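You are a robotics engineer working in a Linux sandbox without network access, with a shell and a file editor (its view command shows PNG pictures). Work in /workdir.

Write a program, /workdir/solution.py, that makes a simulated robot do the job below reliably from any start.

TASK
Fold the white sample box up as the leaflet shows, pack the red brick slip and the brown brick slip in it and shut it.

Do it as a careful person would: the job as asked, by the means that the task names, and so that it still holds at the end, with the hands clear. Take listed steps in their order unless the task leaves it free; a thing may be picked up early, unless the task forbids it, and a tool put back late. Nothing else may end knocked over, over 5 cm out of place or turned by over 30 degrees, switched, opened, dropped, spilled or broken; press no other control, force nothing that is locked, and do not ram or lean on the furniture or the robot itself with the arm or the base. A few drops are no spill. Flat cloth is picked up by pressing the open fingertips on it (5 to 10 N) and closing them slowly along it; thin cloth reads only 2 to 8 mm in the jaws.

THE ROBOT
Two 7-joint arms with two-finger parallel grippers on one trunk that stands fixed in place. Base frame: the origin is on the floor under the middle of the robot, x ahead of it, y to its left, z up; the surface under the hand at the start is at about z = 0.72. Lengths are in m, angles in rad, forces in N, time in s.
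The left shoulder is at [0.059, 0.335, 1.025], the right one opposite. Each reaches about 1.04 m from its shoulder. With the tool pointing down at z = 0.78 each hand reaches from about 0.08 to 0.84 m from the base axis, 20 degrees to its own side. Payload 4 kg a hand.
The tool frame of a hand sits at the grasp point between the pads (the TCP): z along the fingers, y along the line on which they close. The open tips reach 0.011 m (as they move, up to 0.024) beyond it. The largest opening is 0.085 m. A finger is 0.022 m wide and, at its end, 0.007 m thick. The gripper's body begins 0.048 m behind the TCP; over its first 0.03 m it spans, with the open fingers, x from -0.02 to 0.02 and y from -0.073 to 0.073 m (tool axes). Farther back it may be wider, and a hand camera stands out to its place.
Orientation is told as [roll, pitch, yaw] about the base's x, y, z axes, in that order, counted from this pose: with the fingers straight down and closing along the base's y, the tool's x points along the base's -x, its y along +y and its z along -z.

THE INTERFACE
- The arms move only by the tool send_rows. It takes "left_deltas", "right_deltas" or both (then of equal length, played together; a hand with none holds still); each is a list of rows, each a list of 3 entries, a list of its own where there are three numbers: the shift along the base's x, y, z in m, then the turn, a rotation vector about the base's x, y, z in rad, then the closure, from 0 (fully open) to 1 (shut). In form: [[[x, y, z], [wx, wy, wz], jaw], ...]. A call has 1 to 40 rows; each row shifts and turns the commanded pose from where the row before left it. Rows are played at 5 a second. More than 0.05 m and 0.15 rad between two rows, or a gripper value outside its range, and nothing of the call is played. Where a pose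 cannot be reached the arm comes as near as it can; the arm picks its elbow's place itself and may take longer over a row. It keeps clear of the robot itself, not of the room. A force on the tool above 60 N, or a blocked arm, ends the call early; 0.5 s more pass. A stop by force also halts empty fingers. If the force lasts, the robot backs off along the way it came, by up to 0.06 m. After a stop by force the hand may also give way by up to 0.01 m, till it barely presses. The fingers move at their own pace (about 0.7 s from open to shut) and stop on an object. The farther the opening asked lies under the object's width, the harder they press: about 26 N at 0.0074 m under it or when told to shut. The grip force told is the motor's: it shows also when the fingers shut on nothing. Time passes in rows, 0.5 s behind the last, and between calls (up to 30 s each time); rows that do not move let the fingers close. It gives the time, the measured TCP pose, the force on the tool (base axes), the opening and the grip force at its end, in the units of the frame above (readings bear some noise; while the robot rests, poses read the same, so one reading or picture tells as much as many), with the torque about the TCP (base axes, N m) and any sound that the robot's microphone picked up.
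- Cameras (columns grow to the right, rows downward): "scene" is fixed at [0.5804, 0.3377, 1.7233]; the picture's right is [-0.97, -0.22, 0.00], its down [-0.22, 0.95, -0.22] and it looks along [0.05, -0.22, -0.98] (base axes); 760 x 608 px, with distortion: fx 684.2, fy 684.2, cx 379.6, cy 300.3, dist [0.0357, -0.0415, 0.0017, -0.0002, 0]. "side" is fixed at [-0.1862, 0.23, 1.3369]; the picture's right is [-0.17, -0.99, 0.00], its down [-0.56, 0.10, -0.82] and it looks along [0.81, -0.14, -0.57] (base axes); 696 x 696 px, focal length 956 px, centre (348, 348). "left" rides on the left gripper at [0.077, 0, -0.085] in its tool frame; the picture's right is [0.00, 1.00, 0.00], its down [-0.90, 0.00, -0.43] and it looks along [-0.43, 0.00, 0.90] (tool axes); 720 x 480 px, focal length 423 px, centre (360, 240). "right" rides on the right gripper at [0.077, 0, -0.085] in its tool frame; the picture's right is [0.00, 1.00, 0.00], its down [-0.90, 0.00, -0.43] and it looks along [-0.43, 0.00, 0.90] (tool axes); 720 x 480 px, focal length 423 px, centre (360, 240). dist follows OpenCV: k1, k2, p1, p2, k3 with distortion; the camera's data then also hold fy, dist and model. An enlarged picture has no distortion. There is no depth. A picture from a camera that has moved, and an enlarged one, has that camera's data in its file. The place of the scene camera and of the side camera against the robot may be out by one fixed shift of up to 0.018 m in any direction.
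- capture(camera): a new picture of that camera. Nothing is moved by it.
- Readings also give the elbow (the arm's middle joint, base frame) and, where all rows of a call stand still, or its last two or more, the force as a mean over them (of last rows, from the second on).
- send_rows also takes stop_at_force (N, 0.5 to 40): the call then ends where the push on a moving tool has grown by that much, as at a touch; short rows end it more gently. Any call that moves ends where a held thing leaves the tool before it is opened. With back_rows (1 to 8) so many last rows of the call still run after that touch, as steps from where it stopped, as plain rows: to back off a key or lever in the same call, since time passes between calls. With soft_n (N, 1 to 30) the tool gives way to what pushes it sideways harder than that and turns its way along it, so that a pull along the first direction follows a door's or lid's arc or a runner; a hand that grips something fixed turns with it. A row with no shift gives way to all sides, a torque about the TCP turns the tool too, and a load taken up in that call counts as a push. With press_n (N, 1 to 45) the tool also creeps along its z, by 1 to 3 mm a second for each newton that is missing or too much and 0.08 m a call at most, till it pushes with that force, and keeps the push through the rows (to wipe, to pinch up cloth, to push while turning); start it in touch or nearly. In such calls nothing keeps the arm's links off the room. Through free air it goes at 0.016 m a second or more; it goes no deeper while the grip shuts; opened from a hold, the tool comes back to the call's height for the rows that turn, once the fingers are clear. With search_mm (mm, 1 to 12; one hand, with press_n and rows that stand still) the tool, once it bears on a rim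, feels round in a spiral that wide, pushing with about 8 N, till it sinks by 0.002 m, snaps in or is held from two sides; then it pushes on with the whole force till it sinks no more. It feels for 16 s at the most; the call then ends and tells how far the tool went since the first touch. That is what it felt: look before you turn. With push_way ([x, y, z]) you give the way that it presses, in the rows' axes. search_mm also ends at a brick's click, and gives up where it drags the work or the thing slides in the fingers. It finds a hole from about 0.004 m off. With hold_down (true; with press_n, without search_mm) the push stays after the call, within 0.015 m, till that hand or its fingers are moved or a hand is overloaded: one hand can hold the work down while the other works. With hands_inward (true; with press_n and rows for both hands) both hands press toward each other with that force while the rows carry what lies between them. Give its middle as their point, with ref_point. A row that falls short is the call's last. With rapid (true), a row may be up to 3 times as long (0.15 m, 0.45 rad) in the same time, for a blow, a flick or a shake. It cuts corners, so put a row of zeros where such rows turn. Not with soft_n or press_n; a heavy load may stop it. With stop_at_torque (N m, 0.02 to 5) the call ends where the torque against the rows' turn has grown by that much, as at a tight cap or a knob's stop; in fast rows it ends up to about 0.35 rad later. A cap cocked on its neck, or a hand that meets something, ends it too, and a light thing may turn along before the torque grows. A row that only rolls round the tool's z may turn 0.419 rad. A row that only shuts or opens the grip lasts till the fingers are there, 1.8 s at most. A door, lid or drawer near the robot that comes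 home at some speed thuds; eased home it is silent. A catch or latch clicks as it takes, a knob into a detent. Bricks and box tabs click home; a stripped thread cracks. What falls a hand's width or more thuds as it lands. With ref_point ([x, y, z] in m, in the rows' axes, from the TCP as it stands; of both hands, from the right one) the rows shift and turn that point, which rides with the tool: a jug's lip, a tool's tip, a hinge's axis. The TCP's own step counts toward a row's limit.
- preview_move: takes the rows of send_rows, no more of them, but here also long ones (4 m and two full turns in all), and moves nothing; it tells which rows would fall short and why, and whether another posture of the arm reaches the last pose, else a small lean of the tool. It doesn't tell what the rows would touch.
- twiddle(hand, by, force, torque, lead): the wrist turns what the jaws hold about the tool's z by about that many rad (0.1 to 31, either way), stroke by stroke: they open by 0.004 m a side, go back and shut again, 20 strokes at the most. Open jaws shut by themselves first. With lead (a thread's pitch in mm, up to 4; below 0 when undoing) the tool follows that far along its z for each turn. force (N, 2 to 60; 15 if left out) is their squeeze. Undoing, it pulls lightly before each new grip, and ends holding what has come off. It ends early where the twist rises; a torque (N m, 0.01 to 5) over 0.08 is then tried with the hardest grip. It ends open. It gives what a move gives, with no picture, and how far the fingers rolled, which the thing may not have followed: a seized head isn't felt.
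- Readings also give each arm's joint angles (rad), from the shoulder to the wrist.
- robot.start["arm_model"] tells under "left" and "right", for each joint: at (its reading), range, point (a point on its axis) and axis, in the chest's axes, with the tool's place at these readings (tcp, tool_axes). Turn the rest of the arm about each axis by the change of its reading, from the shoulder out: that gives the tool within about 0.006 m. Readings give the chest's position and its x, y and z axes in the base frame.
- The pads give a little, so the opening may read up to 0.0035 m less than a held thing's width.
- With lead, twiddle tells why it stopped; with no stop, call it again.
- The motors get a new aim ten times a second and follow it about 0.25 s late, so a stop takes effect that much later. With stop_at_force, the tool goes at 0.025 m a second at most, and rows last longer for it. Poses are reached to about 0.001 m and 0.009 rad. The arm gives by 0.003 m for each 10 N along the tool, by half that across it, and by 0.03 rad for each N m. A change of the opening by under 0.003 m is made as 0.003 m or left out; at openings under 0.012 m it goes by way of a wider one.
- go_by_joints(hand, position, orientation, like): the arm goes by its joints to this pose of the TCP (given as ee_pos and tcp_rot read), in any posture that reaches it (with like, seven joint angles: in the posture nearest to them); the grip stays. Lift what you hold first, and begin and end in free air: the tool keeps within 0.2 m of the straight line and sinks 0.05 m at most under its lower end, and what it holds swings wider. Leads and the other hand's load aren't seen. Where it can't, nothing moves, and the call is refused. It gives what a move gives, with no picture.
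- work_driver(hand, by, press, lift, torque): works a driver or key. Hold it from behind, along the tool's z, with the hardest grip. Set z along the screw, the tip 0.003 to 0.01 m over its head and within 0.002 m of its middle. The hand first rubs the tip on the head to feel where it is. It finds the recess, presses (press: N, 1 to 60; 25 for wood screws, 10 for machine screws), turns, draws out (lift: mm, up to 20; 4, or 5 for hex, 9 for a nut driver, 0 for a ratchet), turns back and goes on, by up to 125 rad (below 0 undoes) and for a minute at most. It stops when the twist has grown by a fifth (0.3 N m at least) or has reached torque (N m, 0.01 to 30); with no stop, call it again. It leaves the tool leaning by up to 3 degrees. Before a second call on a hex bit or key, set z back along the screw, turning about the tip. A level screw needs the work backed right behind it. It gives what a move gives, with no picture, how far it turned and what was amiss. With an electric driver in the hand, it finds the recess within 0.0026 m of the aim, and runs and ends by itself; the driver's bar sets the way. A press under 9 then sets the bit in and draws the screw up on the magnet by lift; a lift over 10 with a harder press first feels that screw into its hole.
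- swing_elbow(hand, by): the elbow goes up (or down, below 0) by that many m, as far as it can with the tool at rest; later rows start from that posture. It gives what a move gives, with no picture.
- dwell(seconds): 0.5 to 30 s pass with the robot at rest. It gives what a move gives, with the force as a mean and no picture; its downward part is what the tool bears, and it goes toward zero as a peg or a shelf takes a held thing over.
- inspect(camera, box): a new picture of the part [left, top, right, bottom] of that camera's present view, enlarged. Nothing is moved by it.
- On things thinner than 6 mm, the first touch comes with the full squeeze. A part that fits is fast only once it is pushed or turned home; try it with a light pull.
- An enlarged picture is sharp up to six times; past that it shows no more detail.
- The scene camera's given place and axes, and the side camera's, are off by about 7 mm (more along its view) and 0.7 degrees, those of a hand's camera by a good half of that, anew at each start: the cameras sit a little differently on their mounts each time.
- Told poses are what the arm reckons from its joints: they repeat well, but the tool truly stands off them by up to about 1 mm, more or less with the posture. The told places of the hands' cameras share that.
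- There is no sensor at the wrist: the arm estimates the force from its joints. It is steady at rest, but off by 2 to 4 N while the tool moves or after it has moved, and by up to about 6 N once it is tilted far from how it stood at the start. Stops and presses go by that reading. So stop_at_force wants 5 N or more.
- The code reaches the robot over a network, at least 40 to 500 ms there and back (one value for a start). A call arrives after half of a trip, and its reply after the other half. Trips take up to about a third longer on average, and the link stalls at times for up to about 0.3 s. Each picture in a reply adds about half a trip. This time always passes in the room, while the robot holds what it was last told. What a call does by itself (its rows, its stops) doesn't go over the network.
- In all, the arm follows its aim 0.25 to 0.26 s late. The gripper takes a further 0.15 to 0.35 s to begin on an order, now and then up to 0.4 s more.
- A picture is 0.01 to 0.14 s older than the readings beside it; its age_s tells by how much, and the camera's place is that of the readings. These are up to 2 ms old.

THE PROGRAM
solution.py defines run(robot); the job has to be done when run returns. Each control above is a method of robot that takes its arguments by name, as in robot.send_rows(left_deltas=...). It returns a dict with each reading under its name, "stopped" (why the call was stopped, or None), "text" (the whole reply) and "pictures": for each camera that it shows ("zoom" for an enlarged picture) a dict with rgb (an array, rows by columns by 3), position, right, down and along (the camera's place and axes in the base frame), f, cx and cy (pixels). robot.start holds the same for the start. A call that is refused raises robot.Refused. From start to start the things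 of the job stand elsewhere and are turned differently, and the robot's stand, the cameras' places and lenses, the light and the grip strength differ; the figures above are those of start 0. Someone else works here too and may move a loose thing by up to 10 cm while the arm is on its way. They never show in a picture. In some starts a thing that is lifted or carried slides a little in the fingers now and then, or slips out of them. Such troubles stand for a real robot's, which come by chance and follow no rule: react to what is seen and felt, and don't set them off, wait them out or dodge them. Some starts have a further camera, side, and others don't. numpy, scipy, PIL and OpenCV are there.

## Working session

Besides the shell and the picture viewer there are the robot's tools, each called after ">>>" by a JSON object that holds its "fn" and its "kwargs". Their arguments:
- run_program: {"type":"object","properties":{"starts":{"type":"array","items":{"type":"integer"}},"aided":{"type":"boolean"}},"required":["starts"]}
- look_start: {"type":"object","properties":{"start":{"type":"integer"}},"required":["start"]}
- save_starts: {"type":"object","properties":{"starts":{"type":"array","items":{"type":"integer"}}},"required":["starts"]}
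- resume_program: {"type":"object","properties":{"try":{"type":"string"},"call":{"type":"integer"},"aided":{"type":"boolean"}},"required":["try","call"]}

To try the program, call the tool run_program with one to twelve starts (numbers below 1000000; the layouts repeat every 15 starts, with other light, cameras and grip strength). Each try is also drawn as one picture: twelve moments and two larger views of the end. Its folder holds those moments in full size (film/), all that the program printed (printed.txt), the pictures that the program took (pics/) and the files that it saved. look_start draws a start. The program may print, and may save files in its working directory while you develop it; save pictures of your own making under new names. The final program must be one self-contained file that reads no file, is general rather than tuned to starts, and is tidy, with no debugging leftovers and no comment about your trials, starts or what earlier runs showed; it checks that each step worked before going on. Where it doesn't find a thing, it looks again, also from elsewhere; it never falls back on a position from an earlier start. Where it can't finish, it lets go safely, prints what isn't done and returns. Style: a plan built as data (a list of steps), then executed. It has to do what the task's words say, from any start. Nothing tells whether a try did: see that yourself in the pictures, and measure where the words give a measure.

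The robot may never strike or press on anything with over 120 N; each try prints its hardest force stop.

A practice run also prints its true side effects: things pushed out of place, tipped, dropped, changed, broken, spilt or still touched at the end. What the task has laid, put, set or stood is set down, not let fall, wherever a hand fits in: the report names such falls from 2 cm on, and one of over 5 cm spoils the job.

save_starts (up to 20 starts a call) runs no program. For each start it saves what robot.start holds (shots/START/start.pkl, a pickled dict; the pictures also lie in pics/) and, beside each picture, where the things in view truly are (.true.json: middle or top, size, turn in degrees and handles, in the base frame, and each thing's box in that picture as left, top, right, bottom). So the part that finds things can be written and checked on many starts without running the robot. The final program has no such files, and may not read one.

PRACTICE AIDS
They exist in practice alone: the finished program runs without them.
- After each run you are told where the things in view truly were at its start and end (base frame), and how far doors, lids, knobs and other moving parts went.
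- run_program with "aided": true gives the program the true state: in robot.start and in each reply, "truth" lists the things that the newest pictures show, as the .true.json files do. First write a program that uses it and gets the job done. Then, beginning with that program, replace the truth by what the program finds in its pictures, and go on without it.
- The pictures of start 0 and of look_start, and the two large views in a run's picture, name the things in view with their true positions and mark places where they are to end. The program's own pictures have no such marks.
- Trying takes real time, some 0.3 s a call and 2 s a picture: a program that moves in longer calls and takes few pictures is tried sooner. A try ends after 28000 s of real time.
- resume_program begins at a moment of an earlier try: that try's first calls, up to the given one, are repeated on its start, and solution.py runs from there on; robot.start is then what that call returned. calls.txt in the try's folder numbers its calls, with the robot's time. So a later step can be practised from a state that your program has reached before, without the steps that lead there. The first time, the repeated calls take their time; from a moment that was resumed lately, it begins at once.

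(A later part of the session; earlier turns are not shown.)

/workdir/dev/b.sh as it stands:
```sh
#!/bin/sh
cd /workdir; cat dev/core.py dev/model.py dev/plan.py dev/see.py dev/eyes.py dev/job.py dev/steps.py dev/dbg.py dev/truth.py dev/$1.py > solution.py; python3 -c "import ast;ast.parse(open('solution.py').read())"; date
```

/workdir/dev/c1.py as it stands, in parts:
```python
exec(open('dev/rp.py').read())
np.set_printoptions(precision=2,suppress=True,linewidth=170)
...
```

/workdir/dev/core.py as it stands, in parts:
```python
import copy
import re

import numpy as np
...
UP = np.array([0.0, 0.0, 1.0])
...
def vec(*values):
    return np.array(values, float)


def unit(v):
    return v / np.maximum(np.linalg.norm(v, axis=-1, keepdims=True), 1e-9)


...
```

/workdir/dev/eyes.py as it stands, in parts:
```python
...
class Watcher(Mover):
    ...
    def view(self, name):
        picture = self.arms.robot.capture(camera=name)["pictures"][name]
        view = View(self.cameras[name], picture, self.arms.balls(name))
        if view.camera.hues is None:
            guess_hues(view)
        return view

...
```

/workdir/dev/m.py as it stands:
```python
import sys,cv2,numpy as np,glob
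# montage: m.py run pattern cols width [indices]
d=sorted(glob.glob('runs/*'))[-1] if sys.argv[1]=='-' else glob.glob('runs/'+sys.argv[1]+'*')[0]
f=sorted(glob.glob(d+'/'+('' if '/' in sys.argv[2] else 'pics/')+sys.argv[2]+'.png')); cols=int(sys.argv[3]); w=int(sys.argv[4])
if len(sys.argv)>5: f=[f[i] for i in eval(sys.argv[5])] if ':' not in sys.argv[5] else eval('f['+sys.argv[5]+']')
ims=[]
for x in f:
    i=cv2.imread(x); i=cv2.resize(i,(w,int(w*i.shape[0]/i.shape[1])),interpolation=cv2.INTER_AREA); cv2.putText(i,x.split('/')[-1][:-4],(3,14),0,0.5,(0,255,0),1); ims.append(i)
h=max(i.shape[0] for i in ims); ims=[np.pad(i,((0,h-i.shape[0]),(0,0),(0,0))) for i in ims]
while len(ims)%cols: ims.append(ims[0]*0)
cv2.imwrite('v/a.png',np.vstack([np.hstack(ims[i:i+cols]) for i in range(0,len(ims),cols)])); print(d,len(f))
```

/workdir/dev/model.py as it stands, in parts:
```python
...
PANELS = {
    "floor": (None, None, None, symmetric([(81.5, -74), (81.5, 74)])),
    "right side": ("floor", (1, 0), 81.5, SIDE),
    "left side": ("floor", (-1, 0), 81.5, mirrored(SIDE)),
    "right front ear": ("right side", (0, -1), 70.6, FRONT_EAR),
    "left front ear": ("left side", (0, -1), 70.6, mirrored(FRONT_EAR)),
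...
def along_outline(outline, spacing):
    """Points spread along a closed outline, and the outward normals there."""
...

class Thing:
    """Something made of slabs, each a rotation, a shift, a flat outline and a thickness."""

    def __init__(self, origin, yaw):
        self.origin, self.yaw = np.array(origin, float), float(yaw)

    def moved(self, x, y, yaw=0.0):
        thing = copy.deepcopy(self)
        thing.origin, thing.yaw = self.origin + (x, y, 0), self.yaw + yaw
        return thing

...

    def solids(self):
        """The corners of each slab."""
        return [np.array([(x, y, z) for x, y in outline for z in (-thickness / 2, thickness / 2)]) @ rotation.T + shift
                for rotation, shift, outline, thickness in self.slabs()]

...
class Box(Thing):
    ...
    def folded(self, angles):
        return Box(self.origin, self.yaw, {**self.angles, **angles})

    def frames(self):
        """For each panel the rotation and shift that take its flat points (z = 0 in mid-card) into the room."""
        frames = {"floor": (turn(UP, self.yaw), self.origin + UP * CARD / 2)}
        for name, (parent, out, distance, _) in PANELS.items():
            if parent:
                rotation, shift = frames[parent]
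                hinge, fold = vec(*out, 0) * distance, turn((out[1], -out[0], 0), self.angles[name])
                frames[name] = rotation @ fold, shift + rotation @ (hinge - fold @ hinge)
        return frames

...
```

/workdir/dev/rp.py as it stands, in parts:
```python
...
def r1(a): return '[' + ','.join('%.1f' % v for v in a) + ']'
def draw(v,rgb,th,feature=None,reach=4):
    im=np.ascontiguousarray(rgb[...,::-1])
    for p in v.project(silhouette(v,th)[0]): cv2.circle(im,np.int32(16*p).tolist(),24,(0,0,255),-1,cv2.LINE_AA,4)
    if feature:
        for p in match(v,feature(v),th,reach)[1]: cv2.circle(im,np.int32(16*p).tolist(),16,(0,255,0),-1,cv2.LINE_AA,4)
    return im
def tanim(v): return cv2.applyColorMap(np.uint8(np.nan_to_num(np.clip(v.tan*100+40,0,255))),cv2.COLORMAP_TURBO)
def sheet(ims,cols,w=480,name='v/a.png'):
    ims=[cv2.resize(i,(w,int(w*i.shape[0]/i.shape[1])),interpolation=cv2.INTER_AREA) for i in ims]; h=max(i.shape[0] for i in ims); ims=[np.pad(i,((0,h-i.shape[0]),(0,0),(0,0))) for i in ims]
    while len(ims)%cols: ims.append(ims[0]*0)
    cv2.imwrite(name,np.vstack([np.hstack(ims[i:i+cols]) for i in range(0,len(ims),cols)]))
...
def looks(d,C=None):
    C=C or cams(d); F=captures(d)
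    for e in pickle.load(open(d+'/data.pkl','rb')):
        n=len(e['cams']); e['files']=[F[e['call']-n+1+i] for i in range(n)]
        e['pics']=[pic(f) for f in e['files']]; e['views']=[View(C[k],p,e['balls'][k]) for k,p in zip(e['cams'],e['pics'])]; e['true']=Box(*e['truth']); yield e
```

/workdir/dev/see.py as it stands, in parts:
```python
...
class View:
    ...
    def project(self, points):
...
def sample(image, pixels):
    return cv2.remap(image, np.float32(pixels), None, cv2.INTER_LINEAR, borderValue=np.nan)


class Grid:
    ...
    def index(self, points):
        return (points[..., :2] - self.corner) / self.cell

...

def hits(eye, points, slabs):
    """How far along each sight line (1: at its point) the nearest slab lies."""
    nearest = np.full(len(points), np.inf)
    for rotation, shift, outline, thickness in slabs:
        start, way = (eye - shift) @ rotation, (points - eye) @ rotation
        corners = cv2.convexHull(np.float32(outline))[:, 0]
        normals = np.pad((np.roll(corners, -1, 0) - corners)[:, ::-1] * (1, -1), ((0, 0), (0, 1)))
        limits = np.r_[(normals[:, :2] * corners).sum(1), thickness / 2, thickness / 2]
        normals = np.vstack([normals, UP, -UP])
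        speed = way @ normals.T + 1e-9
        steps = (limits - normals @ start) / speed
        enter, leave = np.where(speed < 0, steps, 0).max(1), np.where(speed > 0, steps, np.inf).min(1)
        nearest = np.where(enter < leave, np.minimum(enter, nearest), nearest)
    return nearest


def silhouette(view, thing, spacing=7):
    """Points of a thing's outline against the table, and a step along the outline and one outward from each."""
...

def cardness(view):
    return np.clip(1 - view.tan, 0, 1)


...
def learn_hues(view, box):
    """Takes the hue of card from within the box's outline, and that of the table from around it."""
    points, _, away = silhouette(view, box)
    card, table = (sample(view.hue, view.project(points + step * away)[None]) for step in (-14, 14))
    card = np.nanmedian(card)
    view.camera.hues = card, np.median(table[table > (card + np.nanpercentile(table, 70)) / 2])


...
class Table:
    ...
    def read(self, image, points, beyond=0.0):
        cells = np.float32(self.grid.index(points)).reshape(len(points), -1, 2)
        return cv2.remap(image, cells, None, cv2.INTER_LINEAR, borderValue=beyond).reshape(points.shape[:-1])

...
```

```bash
cd /workdir; cat > dev/c2.py <<'E'
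exec(open('dev/rp.py').read())
d=sys.argv[1]; ims=[]
for i,e in enumerate(looks(d)):
    if i in eval(sys.argv[2]):
        for v,p,f in zip(e['views'],e['pics'],e['files']):
            im=draw(v,p['rgb'],e['true'],cardness) if len(sys.argv)<4 else np.ascontiguousarray(p['rgb'][...,::-1]); cv2.putText(im,'%d %s %s'%(i,e['kind'],f[-13:-4]),(5,22),0,0.8,(0,255,0),2); ims.append(im)
sheet(ims,4 if len(ims)>6 else 3 if len(ims)>4 else 2,490 if len(ims)>6 else 650 if len(ims)>4 else 900)
E
python3 dev/c2.py runs/056_start4 "(1,3,5,7,13,15,17,19)" x
```

```text
(no output)
```

View /workdir/v/a.png

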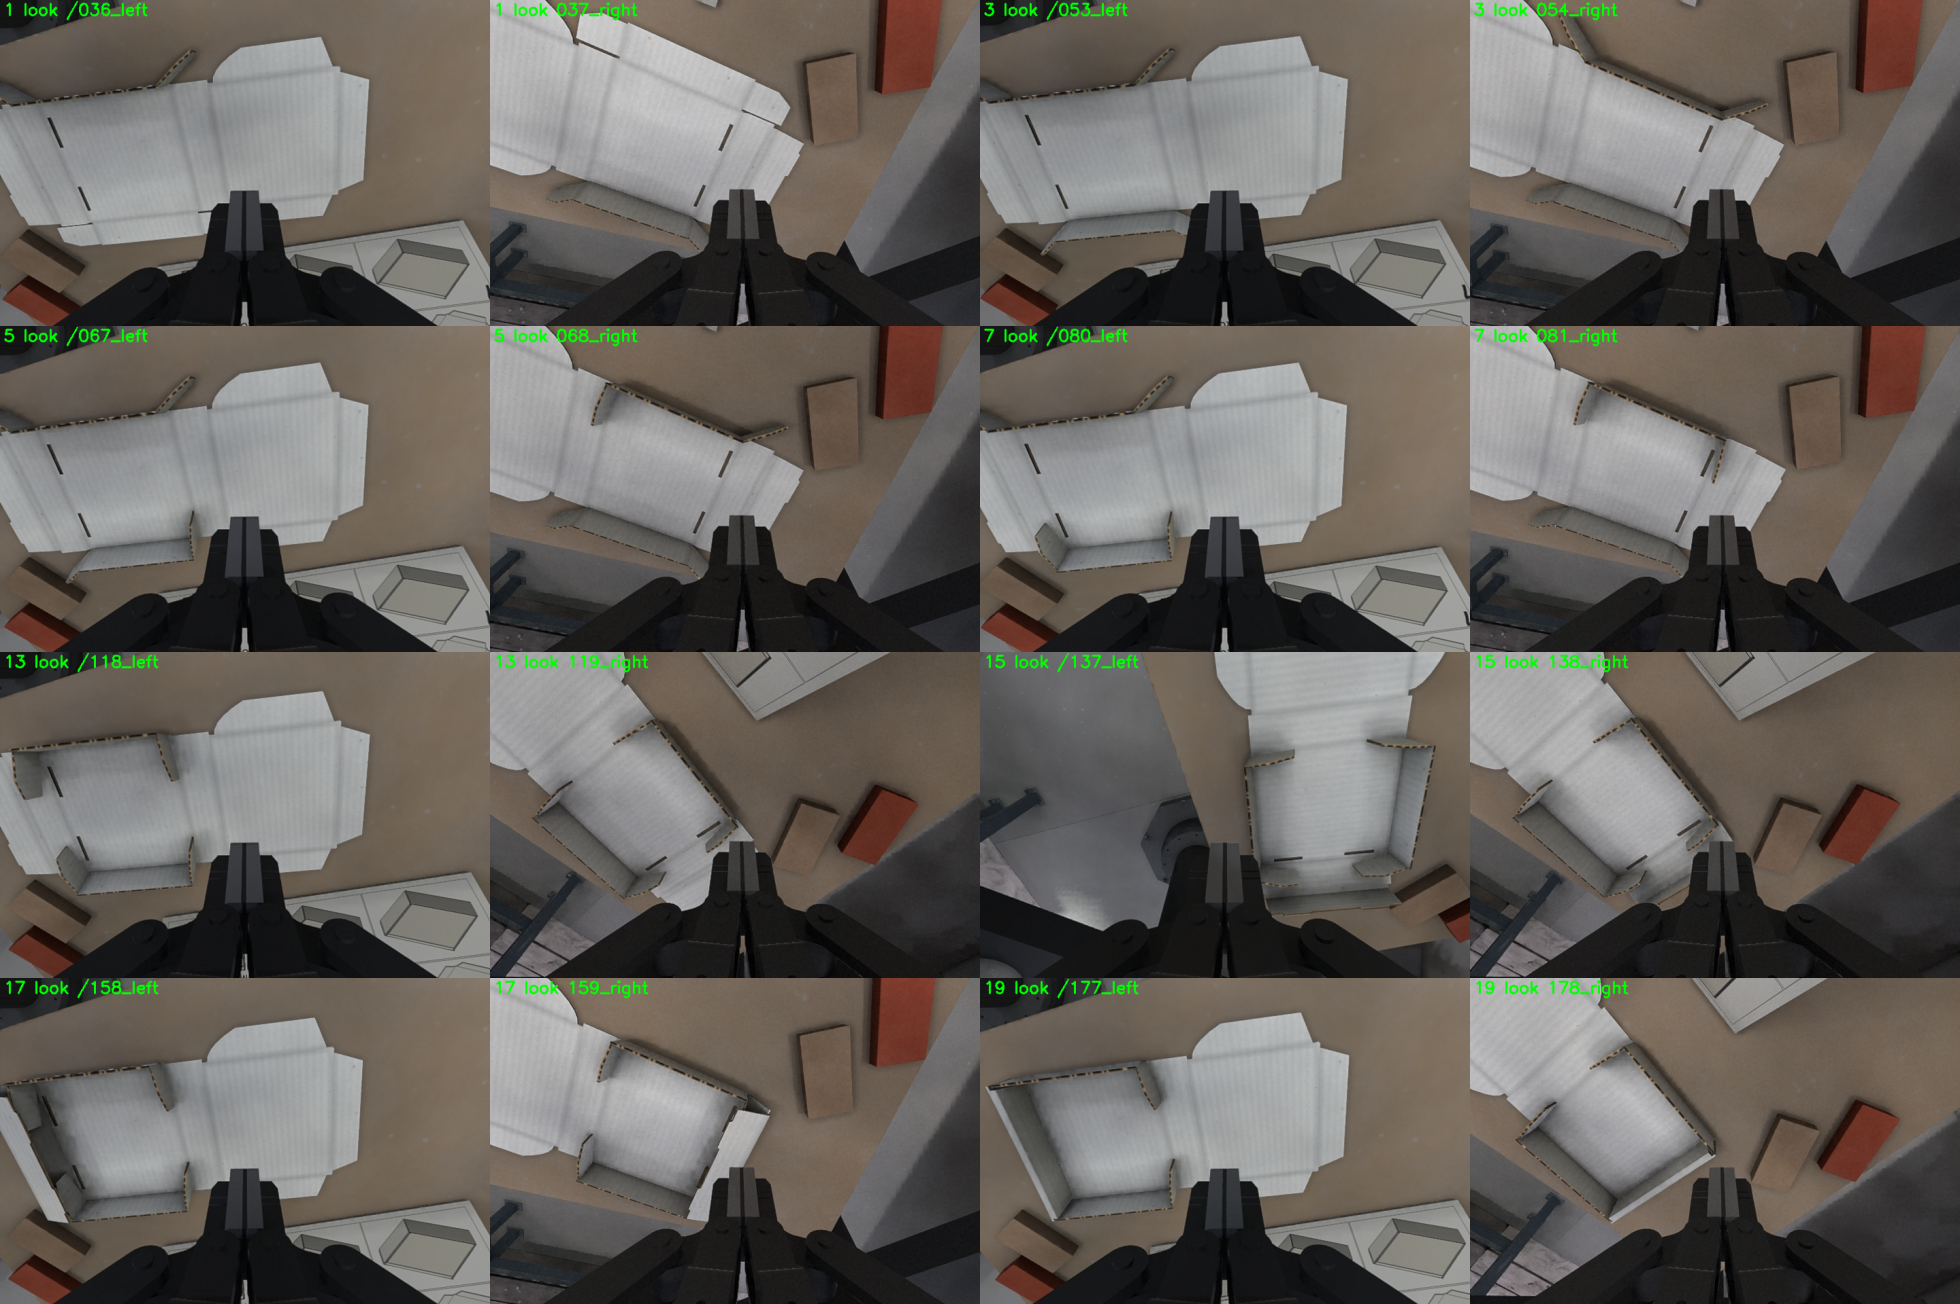

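```bash
cd /workdir; cat > dev/c3.py <<'E'
exec(open('dev/rp.py').read())
L=list(looks('runs/056_start4')); ims=[]
for i,k,(x,y) in ((13,1,(40,80)),(15,0,(360,110)),(17,1,(120,70))):
    v,p=L[i]['views'][k],L[i]['pics'][k]
    for im in (p['rgb'][...,::-1],tanim(v),cv2.applyColorMap(np.uint8(np.clip((v.light-4)*150,0,255)),cv2.COLORMAP_TURBO)): ims.append(cv2.resize(np.ascontiguousarray(im[y:y+290,x:x+350]),None,fx=2,fy=2,interpolation=cv2.INTER_CUBIC))
sheet(ims,3,620)
E
python3 dev/c3.py
```

```text
(no output)
```

View /workdir/v/a.png

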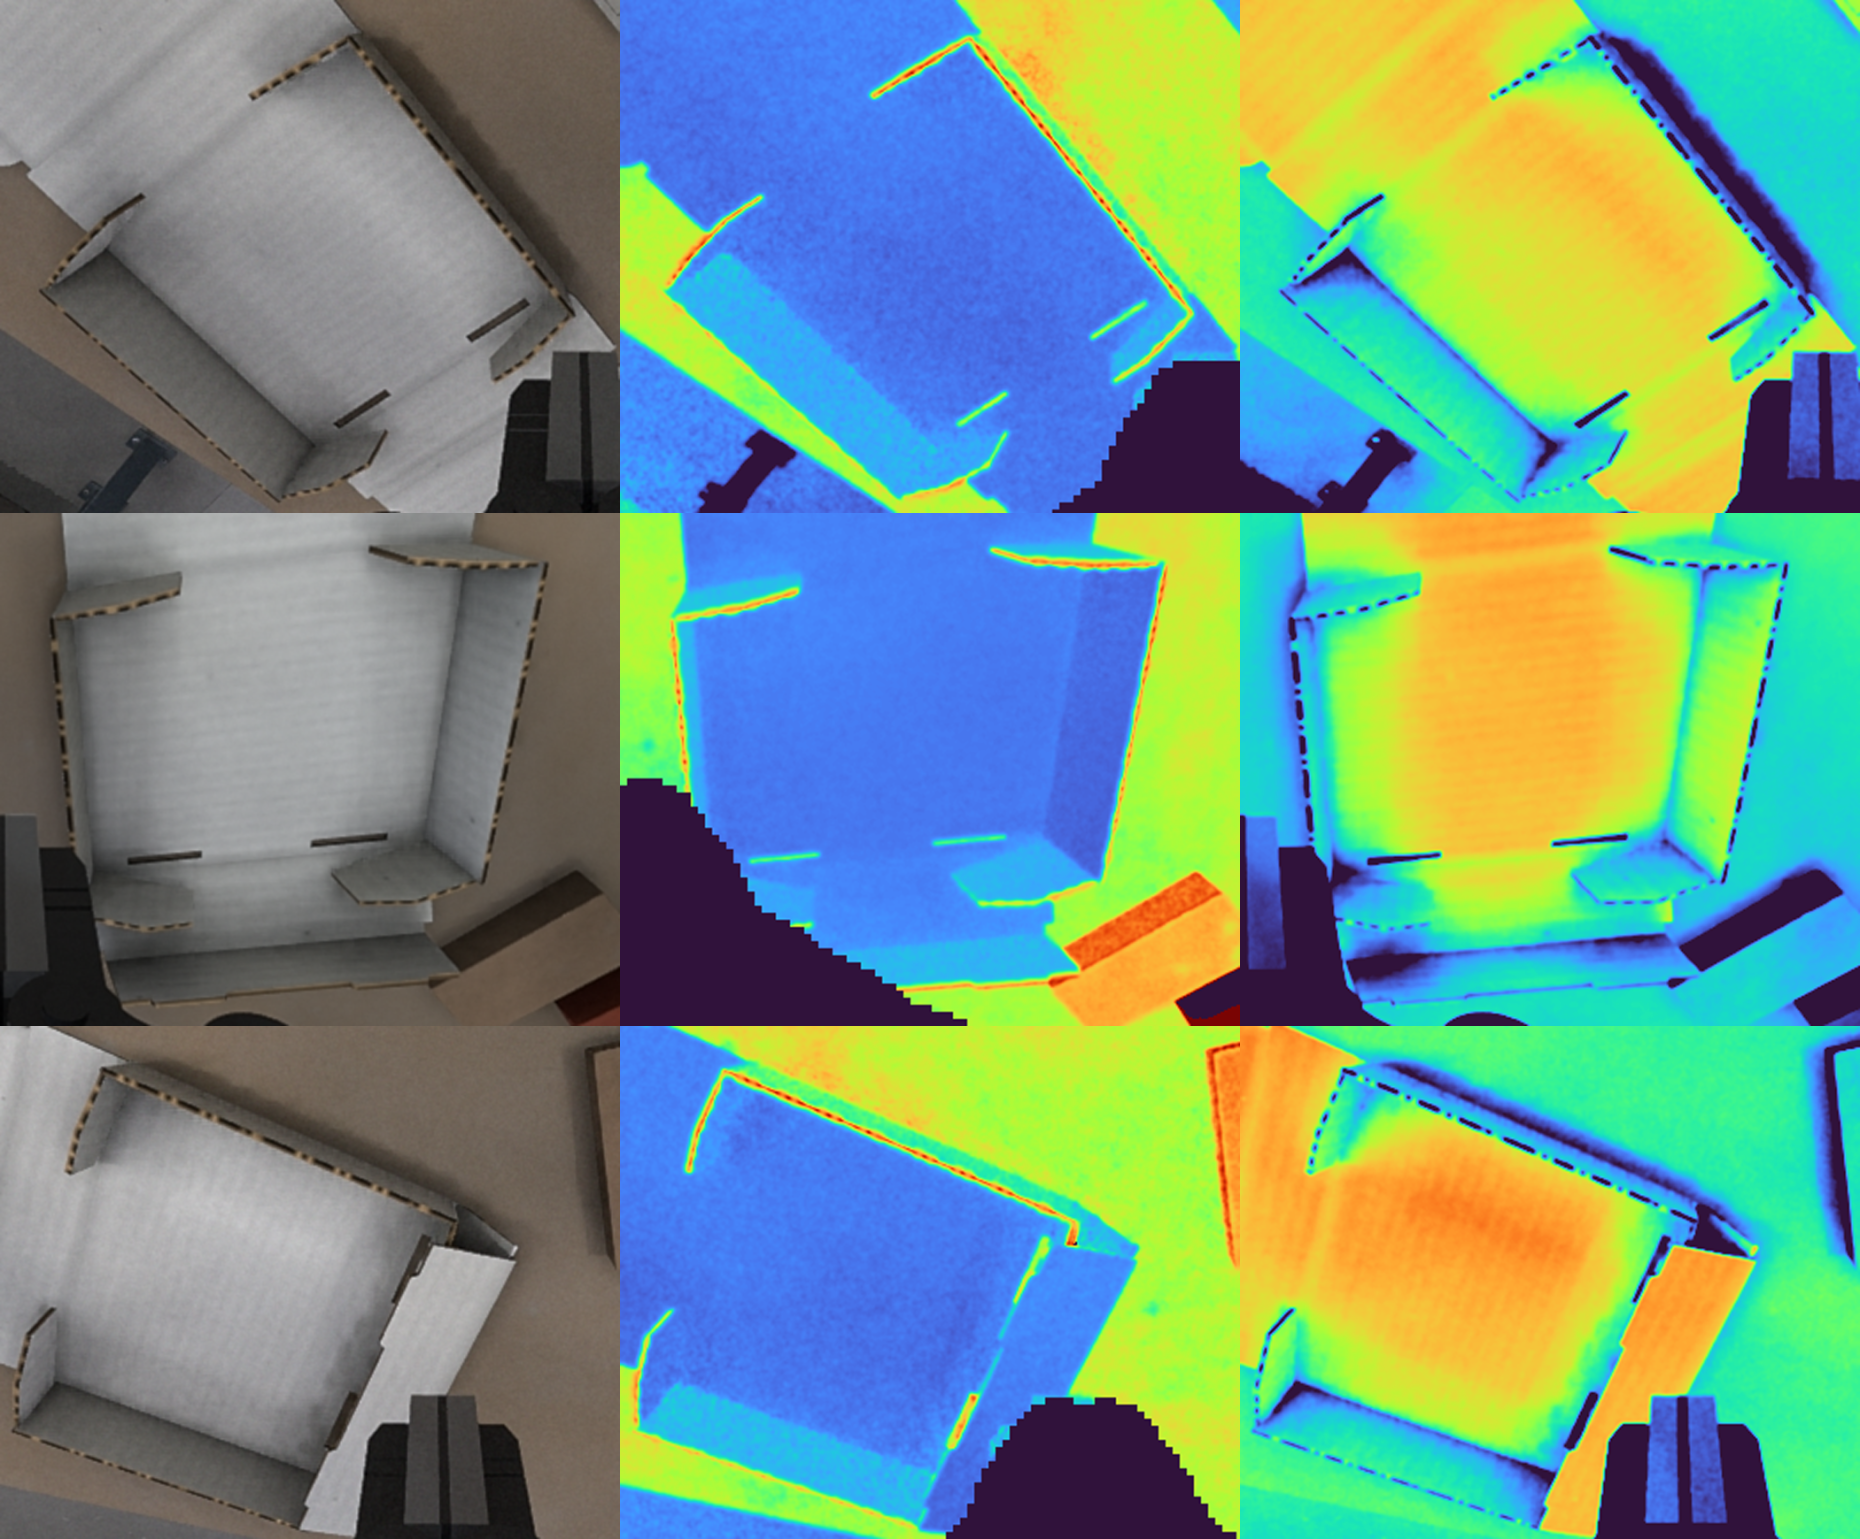

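```bash
cd /workdir; sed -n '/pack the red/,$p' runs/056_start4/log.txt | cut -c1-190; python3 dev/m.py 056_start4 "*" 4 480 "[-15,-14,-13,-12,-11,-10,-9,-8,-7,-6,-5,-4]"
```

```text
== pack the red slip (call 148)
  choose carry right [529,-230,725,0,0,-20] [518,77,728,0,0,38]
 #149 t=311 travel:793 l[-346,125,200] F[1,-1,-0] w0 r[219,-174,90] F[1,0,1] w76 room 84
 #151 t=313 carry:1196 l[-346,125,200] F[1,-1,-0] w0 r[219,-174,35] F[0,-1,0] w76 
 #152 t=315 carry:1197 l[-346,125,200] F[1,-1,-0] w0 r[220,-175,8] F[0,0,4] w50 
  [153] stopped in row 5 (right hand): the held thing left the tool; the commanded pose is now the measured one
 #153 t=317 carry:1201 l[-346,125,200] F[0,-1,-0] w0 r[192,-155,55] F[1,-1,-0] w34 
 #154 t=318 let_go:1406 l[-346,125,200] F[0,-1,0] w0 r[191,-154,55] F[-1,-1,2] w47 
 #155 t=320 let_go:1407 l[-346,125,200] F[0,-1,-0] w0 r[191,-155,110] F[2,-2,-1] w47 
 #156 t=322 travel:793 l[-57,151,210] F[1,-1,-1] w0 r[90,-68,210] F[1,-3,-1] w0 room 115
   share 0.74
LOOK t=322 box[530,50,-53] err[1.4,2.1] 0.6  red[-30,5] e307 brown[144,-140] e6
== pack the brown slip (call 158)
  choose carry right [510,-149,725,0,0,-18] [555,29,728,0,0,38]
 #159 t=326 travel:793 l[-345,124,200] F[1,0,-2] w0 r[144,-139,90] F[0,-2,2] w76 room 114
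 #161 t=328 carry:1196 l[-345,124,200] F[1,0,-1] w0 r[144,-138,35] F[0,-2,1] w76 
  [162] stopped in row 5 (right hand): the held thing left the tool; the commanded pose is now the measured one
 #163 t=332 carry:1197 l[-346,125,201] F[1,1,-1] w0 r[143,-136,8] F[-1,-1,5] w24 
 #164 t=334 let_go:1406 l[-346,125,201] F[1,1,-1] w0 r[143,-137,6] F[-2,-1,4] w41 
 #165 t=336 let_go:1407 l[-346,125,201] F[1,1,-1] w0 r[144,-138,75] F[-1,-3,-1] w37 
 #166 t=338 travel:793 l[-56,151,209] F[1,-1,-1] w0 r[89,-68,210] F[0,-2,-1] w0 room 115
   share 0.74
LOOK t=338 box[530,50,-53] err[1.5,2.1] 0.6  red[-30,5] e308 brown[148,-151] e6
== pack the brown slip (call 168)
  choose carry left [504,-159,725,0,0,-18] [555,29,728,0,0,38]
 #169 t=344 travel:793 l[149,-151,90] F[0,-1,0] w76 r[109,-417,290] F[0,0,0] w0 room 78
 #171 t=346 carry:1196 l[146,-155,36] F[1,0,-0] w76 r[109,-416,290] F[0,-1,0] w0 
 #172 t=348 carry:1197 l[148,-151,20] F[-5,4,19] w28 r[109,-416,290] F[0,-1,0] w0 
 #173 t=350 let_go:1406 l[149,-156,11] F[6,-1,6] w45 r[109,-416,290] F[0,-1,0] w0 
 #174 t=351 let_go:1407 l[146,-155,76] F[2,0,-2] w41 r[109,-416,290] F[0,-1,0] w0 
 #175 t=355 travel:793 l[-68,136,209] F[0,0,-1] w0 r[141,0,210] F[0,-2,-0] w0 room 77
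   share 0.60
LOOK t=355 box[530,50,-53] err[1.3,1.6] 0.5  red[-30,5] e317 brown[146,-155] e15
== pack the brown slip (call 177)
  choose carry left [498,-160,725,0,0,-20] [554,29,728,0,0,38]
 #178 t=360 travel:793 l[146,-155,90] F[1,-1,-2] w76 r[110,-415,290] F[0,0,1] w0 room 78
  choose carry left [494,-174,725,0,0,-20] [554,29,728,0,0,38]
 #180 t=361 travel:793 l[155,-168,90] F[1,0,-1] w76 r[110,-415,291] F[0,-1,-0] w0 room 78
 #182 t=363 carry:1196 l[154,-168,35] F[2,1,-1] w76 r[110,-415,291] F[0,-1,-0] w0 
  [183] stopped in row 5 (left hand): the held thing left the tool; the commanded pose is now the measured one
 #184 t=367 carry:1197 l[157,-164,20] F[-1,2,19] w0 r[110,-415,290] F[1,-1,1] w0 
 #185 t=369 let_go:1407 l[155,-167,75] F[1,0,0] w0 r[110,-415,290] F[1,-1,1] w0 
 #186 t=372 travel:793 l[-108,85,209] F[1,0,-1] w0 r[142,0,210] F[0,-3,1] w0 room 76
   share 0.53
LOOK t=372 box[530,50,-53] err[-0.1,1.6] 0.1  red[-28,5] e327 brown[166,-172] e4
== pack the brown slip (call 188)
  choose carry left [494,-185,725,0,0,-198] [553,30,728,0,0,-143]
  [189] left hand out of reach, approached as far as the arm can: row 15 (row 15: joint 7 at its end (1 is at the shoulder); short by 0.011 m and 0.105 rad)
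 #189 t=378 travel:793 l[22,-37,161] F[1,0,-0] w38 r[129,-207,251] F[0,-1,-0] w0 room 41
 #190 t=379 let_go:1406 l[22,-38,160] F[1,-1,-1] w50 r[129,-207,251] F[0,-1,-0] w0 
 #191 t=380 let_go:1407 l[22,-38,161] F[1,-1,-0] w50 r[129,-207,251] F[0,-1,-0] w0 
 #192 t=384 travel:793 l[-108,84,211] F[0,0,-0] w0 r[142,1,209] F[0,-2,0] w0 room 48
   share 0.52
LOOK t=384 box[530,50,-53] err[0.2,1.9] 0.3  red[-29,5] e327 brown[165,-173] e4
runs/056_start4 12
```

View /workdir/v/a.png

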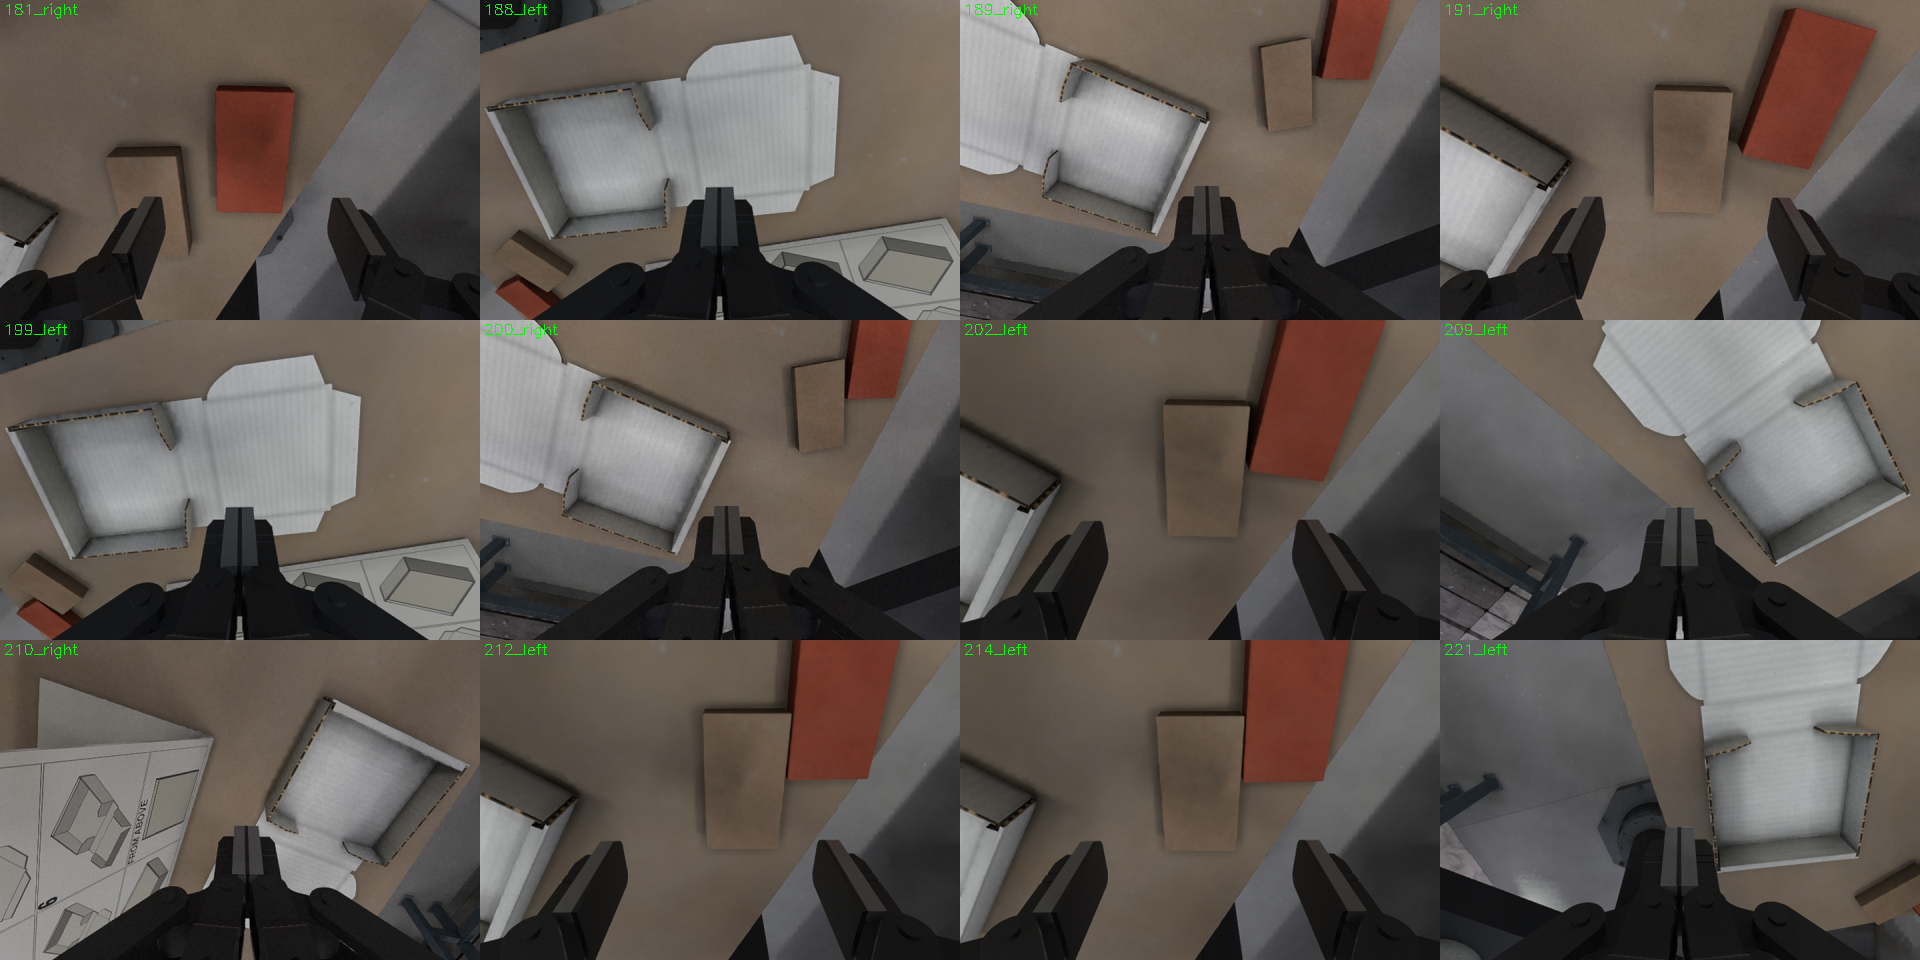

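```bash
cd /workdir; cp dev/see.py dev/see_056.bak; python3 - <<'E'
s=open('dev/see.py').read()
old=s[s.index("def hits(eye"):s.index("def cardness(view)")]
new='''def shows(eye, points, thing, slabs):
    """Whether each sight line first meets a plain face of a thing, and neither a cut edge nor nothing."""
    nearest, met = np.full(len(points), np.inf), np.full((len(points), 2), 1e3)
    for rotation, shift, outline, thickness in slabs:
        start, way = (eye - shift) @ rotation, (points - eye) @ rotation
        normals, limits = bounds(tuple(outline), thickness)
        speed = normals @ way.T + 1e-9
        steps = (limits - normals @ start)[:, None] / speed
        enter, leave = np.where(speed < 0, steps, 0).max(0), np.where(speed > 0, steps, nearest).min(0)
        hit = enter < np.minimum(leave, nearest)
        nearest[hit], met[hit] = enter[hit], start[:2] + way[hit, :2] * enter[hit, None]
    return np.isfinite(nearest) & thing.plain(met)


class Outline:
    """The points of some slabs of a thing where a view should show its plain faces end."""

    def __init__(self, view, thing, which=None):
        self.view, slabs = view, thing.slabs()
        rims = [(i, *rim(tuple(slabs[i][2]), slabs[i][3])) for i in which or range(len(slabs))]
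        self.slab = np.concatenate([[i] * len(flat) for i, flat, _ in rims])
        self.flat = np.vstack([flat for _, flat, _ in rims])
        along = np.vstack([tangents @ slabs[i][0].T for i, _, tangents in rims])
        points = self.points(slabs)
        across = unit(np.cross(along, view.eye - points))
        probes = points + vec(-2.2, -1.3, -0.2, 0.2, 1.3, 2.2)[:, None, None] * across
        plain = shows(view.eye, probes.reshape(-1, 3), thing, slabs).reshape(6, -1)
        way = 1 * (plain[:3].all(0) & ~plain[3:5].any(0)) - (plain[3:].all(0) & ~plain[1:3].any(0))
        self.pixels, self.away = view.project(points), across * way[:, None]
        self.tangent = view.project(points + along) - self.pixels
        self.normal = unit(self.tangent[:, ::-1] * (1, -1))
        self.normal *= np.sign((self.normal * (view.project(points + self.away) - self.pixels)).sum(1, keepdims=True))
        self.size = np.linalg.norm(points - view.eye, axis=1) / view.focal[0]
        self.keep((way != 0) & np.isfinite(sample(view.hue, self.pixels[None])[0]))

    def keep(self, which):
        for name in ("slab", "flat", "pixels", "away", "tangent", "normal", "size"):
            setattr(self, name, getattr(self, name)[which])

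    def points(self, slabs):
        rotations, shifts = (np.array([slab[i] for slab in slabs])[self.slab] for i in (0, 1))
        return (rotations @ self.flat[..., None])[..., 0] + shifts

    def find(self, feature, reach):
        """For each point: how sharply a feature drops within reach of it, and how many pixels outward."""
        if not len(self.flat):
            return np.zeros((2, 0))
        span = max(int(reach / np.median(self.size)), 2)
        steps = np.arange(-span - 3, span + 4)
        lines = self.pixels[:, None] + self.normal[:, None] * steps[:, None]
        profile = np.mean([sample(feature, lines + side * self.tangent[:, None]) for side in np.linspace(-2.5, 2.5, 5)], 0)
        drop = np.nan_to_num(profile[:, :-4] + profile[:, 1:-3] - profile[:, 3:-1] - profile[:, 4:]) / 2
        drop = np.maximum(drop, 0) * (1 - 0.4 * abs(steps[2:-2]) / span)
        peak = 1 + drop[:, 1:-1].argmax(1)
        before, top, after = (drop[np.arange(len(drop)), peak + i] for i in (-1, 0, 1))
        return top, steps[peak + 2] + np.clip((after - before) / np.maximum(2 * (2 * top - before - after), 1e-6), -1, 1)

    def misses(self, slabs):
        return ((self.view.project(self.points(slabs)) - self.pixels) * self.normal).sum(1) * self.size


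def fit(views, feature, thing, reaches, cameras=(), loose=(), which=None):
    """Moves a thing, bends its loose panels and corrects the cameras till its outline lies on the edges in the views.

    Gives the thing, and how many points of its outline in view lie on an edge and how many don't.
    """
    features, loose = [feature(view) for view in views], list(loose)
    values = np.concatenate([np.zeros(3 + len(loose))] + [camera.error for camera in cameras])
    doubts = np.concatenate([[50] * 3, [4] * len(loose)] + [2 * camera.doubt for camera in cameras])

    def varied(values):
        for camera, error in zip(cameras, values[3 + len(loose):].reshape(-1, 6)):
            camera.error = error.copy()
        moved = thing.moved(*values[:3])
        return moved.folded({name: thing.angles[name] + by for name, by in zip(loose, values[3:])}) if loose else moved

    def misses(values):
        slabs = varied(values).slabs()
        return np.concatenate([outline.misses(slabs) for outline in outlines])

    for reach in reaches:
        outlines = [Outline(view, varied(values), which) for view in views]
        count = sum(len(outline.flat) for outline in outlines)
        for outline, image in zip(outlines, features):
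            drop, offset = outline.find(image, reach)
            outline.pixels += outline.normal * offset[:, None]
            outline.keep(drop > 0.27)
        values = least_squares(lambda v: np.r_[misses(v), v / doubts], values, loss="cauchy", f_scale=max(reach / 5, 0.6), max_nfev=12).x
    good = (abs(misses(values)) < 2).sum()
    return varied(values), good, count - good


def fold_to_fit(views, box, way):
    """Finds how far the panels of a way have come along it, and then how far each is off it."""
    features, which = [faces(view) for view in views], box.family(way)

    def likeness(box):
        drops = [Outline(view, box, which).find(image, 3)[0] for view, image in zip(views, features)]
        return (np.minimum(np.concatenate(drops), 0.7) - 0.2).sum()

    keys = np.array(list(way.values()), float).T
    stages = [a + (b - a) * share for a, b in zip(keys, keys[1:]) for share in np.linspace(0, 1, int(abs(b - a).sum() / 4) + 1)]
    box = max((box.folded(dict(zip(way, stage))) for stage in stages), key=likeness)
    for name in list(way) * 2 * (len(way) > 1):
        box = max((box.folded({name: max(box.angles[name] + by, min(way[name]))}) for by in sorted(range(-30, 31, 3), key=abs)), key=likeness)
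    return box


def faces(view):
    return -np.clip(view.tan, 0, 1.25)


'''
s=s.replace(old,new)
s=s.replace('''    points, _, away = silhouette(view, box)
    card, table = (sample(view.hue, view.project(points + step * away)[None]) for step in (-14, 14))
''','''    outline = Outline(view, box)
    card, table = (sample(view.hue, view.project(outline.points(box.slabs()) + step * outline.away)[None]) for step in (-14, 14))
''')
open('dev/see.py','w').write(s)
m=open('dev/model.py').read()
m=m.replace('''class Thing:''','''@functools.lru_cache(None)
def rim(outline, thickness):
    """Points along the edges of both faces of a slab, and the way that the edge runs at each."""
    points, normals = along_outline(outline, 7)
    return (np.vstack([np.c_[points, [face * thickness / 2] * len(points)] for face in (-1, 1)]),
            np.tile(np.cross(UP, np.c_[normals, [0] * len(points)]), (2, 1)))


@functools.lru_cache(None)
def bounds(outline, thickness):
    """The outward normals of the planes that bound a slab, and how far out they lie."""
    corners = cv2.convexHull(np.float32(outline))[:, 0]
    normals = (np.roll(corners, -1, 0) - corners)[:, ::-1] * (1, -1)
    return np.vstack([np.pad(normals, ((0, 0), (0, 1))), UP, -UP]), np.r_[(normals * corners).sum(1), thickness / 2, thickness / 2]


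@functools.lru_cache(None)
def blank():
    """The flat box short of its cut edges, in cells of a quarter of a millimetre around the middle one."""
    cells = np.zeros((2401, 2401), np.uint8)
    for *_, outline in PANELS.values():
        cv2.fillPoly(cells, [np.int32(4 * np.array(outline) + 1200.5)], 1)
    return cv2.erode(cells, np.ones((3, 3))) > 0


class Thing:''')
m=m.replace('''    def solids(self):''','''    def plain(self, flat):
        return True

    def solids(self):''')
m=m.replace('''    def frames(self):''','''    def plain(self, flat):
        x, y = np.int32(np.clip(4 * flat + 1200.5, 0, 2400)).T
        return blank()[y, x]

    @staticmethod
    def family(names):
        """The numbers of these panels and of all that hang on them."""
        names = set(names)
        for name, (parent, *_) in PANELS.items():
            names |= {name} if parent in names else set()
        return [i for i, name in enumerate(PANELS) if name in names]

    def frames(self):''')
m=m.replace('''        thing = copy.deepcopy(self)
''','''        thing = copy.copy(self)
''')
open('dev/model.py','w').write(m)
c=open('dev/core.py').read().replace("import copy\n","import copy\nimport functools\n"); open('dev/core.py','w').write(c)
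r=open('dev/rp.py').read()
r=r[:r.index('def draw')]+'''def draw(v,rgb,th,feature=None,reach=4):
    im=np.ascontiguousarray(rgb[...,::-1]); o=Outline(v,th)
    d,off=o.find(feature(v),reach) if feature else (np.ones(len(o.flat)),0*o.size)
    for p,q,k in zip(o.pixels,o.pixels+o.normal*off[:,None],d):
        cv2.circle(im,np.int32(16*p).tolist(),24,(0,0,255) if k>0.27 else (255,0,255),-1,cv2.LINE_AA,4)
        if feature and k>0.27: cv2.circle(im,np.int32(16*q).tolist(),16,(0,255,0),-1,cv2.LINE_AA,4)
    return im
'''+r[r.index('def tanim'):]
open('dev/rp.py','w').write(r)
E
sed -i 's/e\[.true.\],cardness/e["true"],faces/' dev/c2.py; time python3 dev/c2.py runs/056_start4 "(3,15,19)"
```

```text
real	0m2.058s
user	0m1.927s
sys	0m0.232s
```

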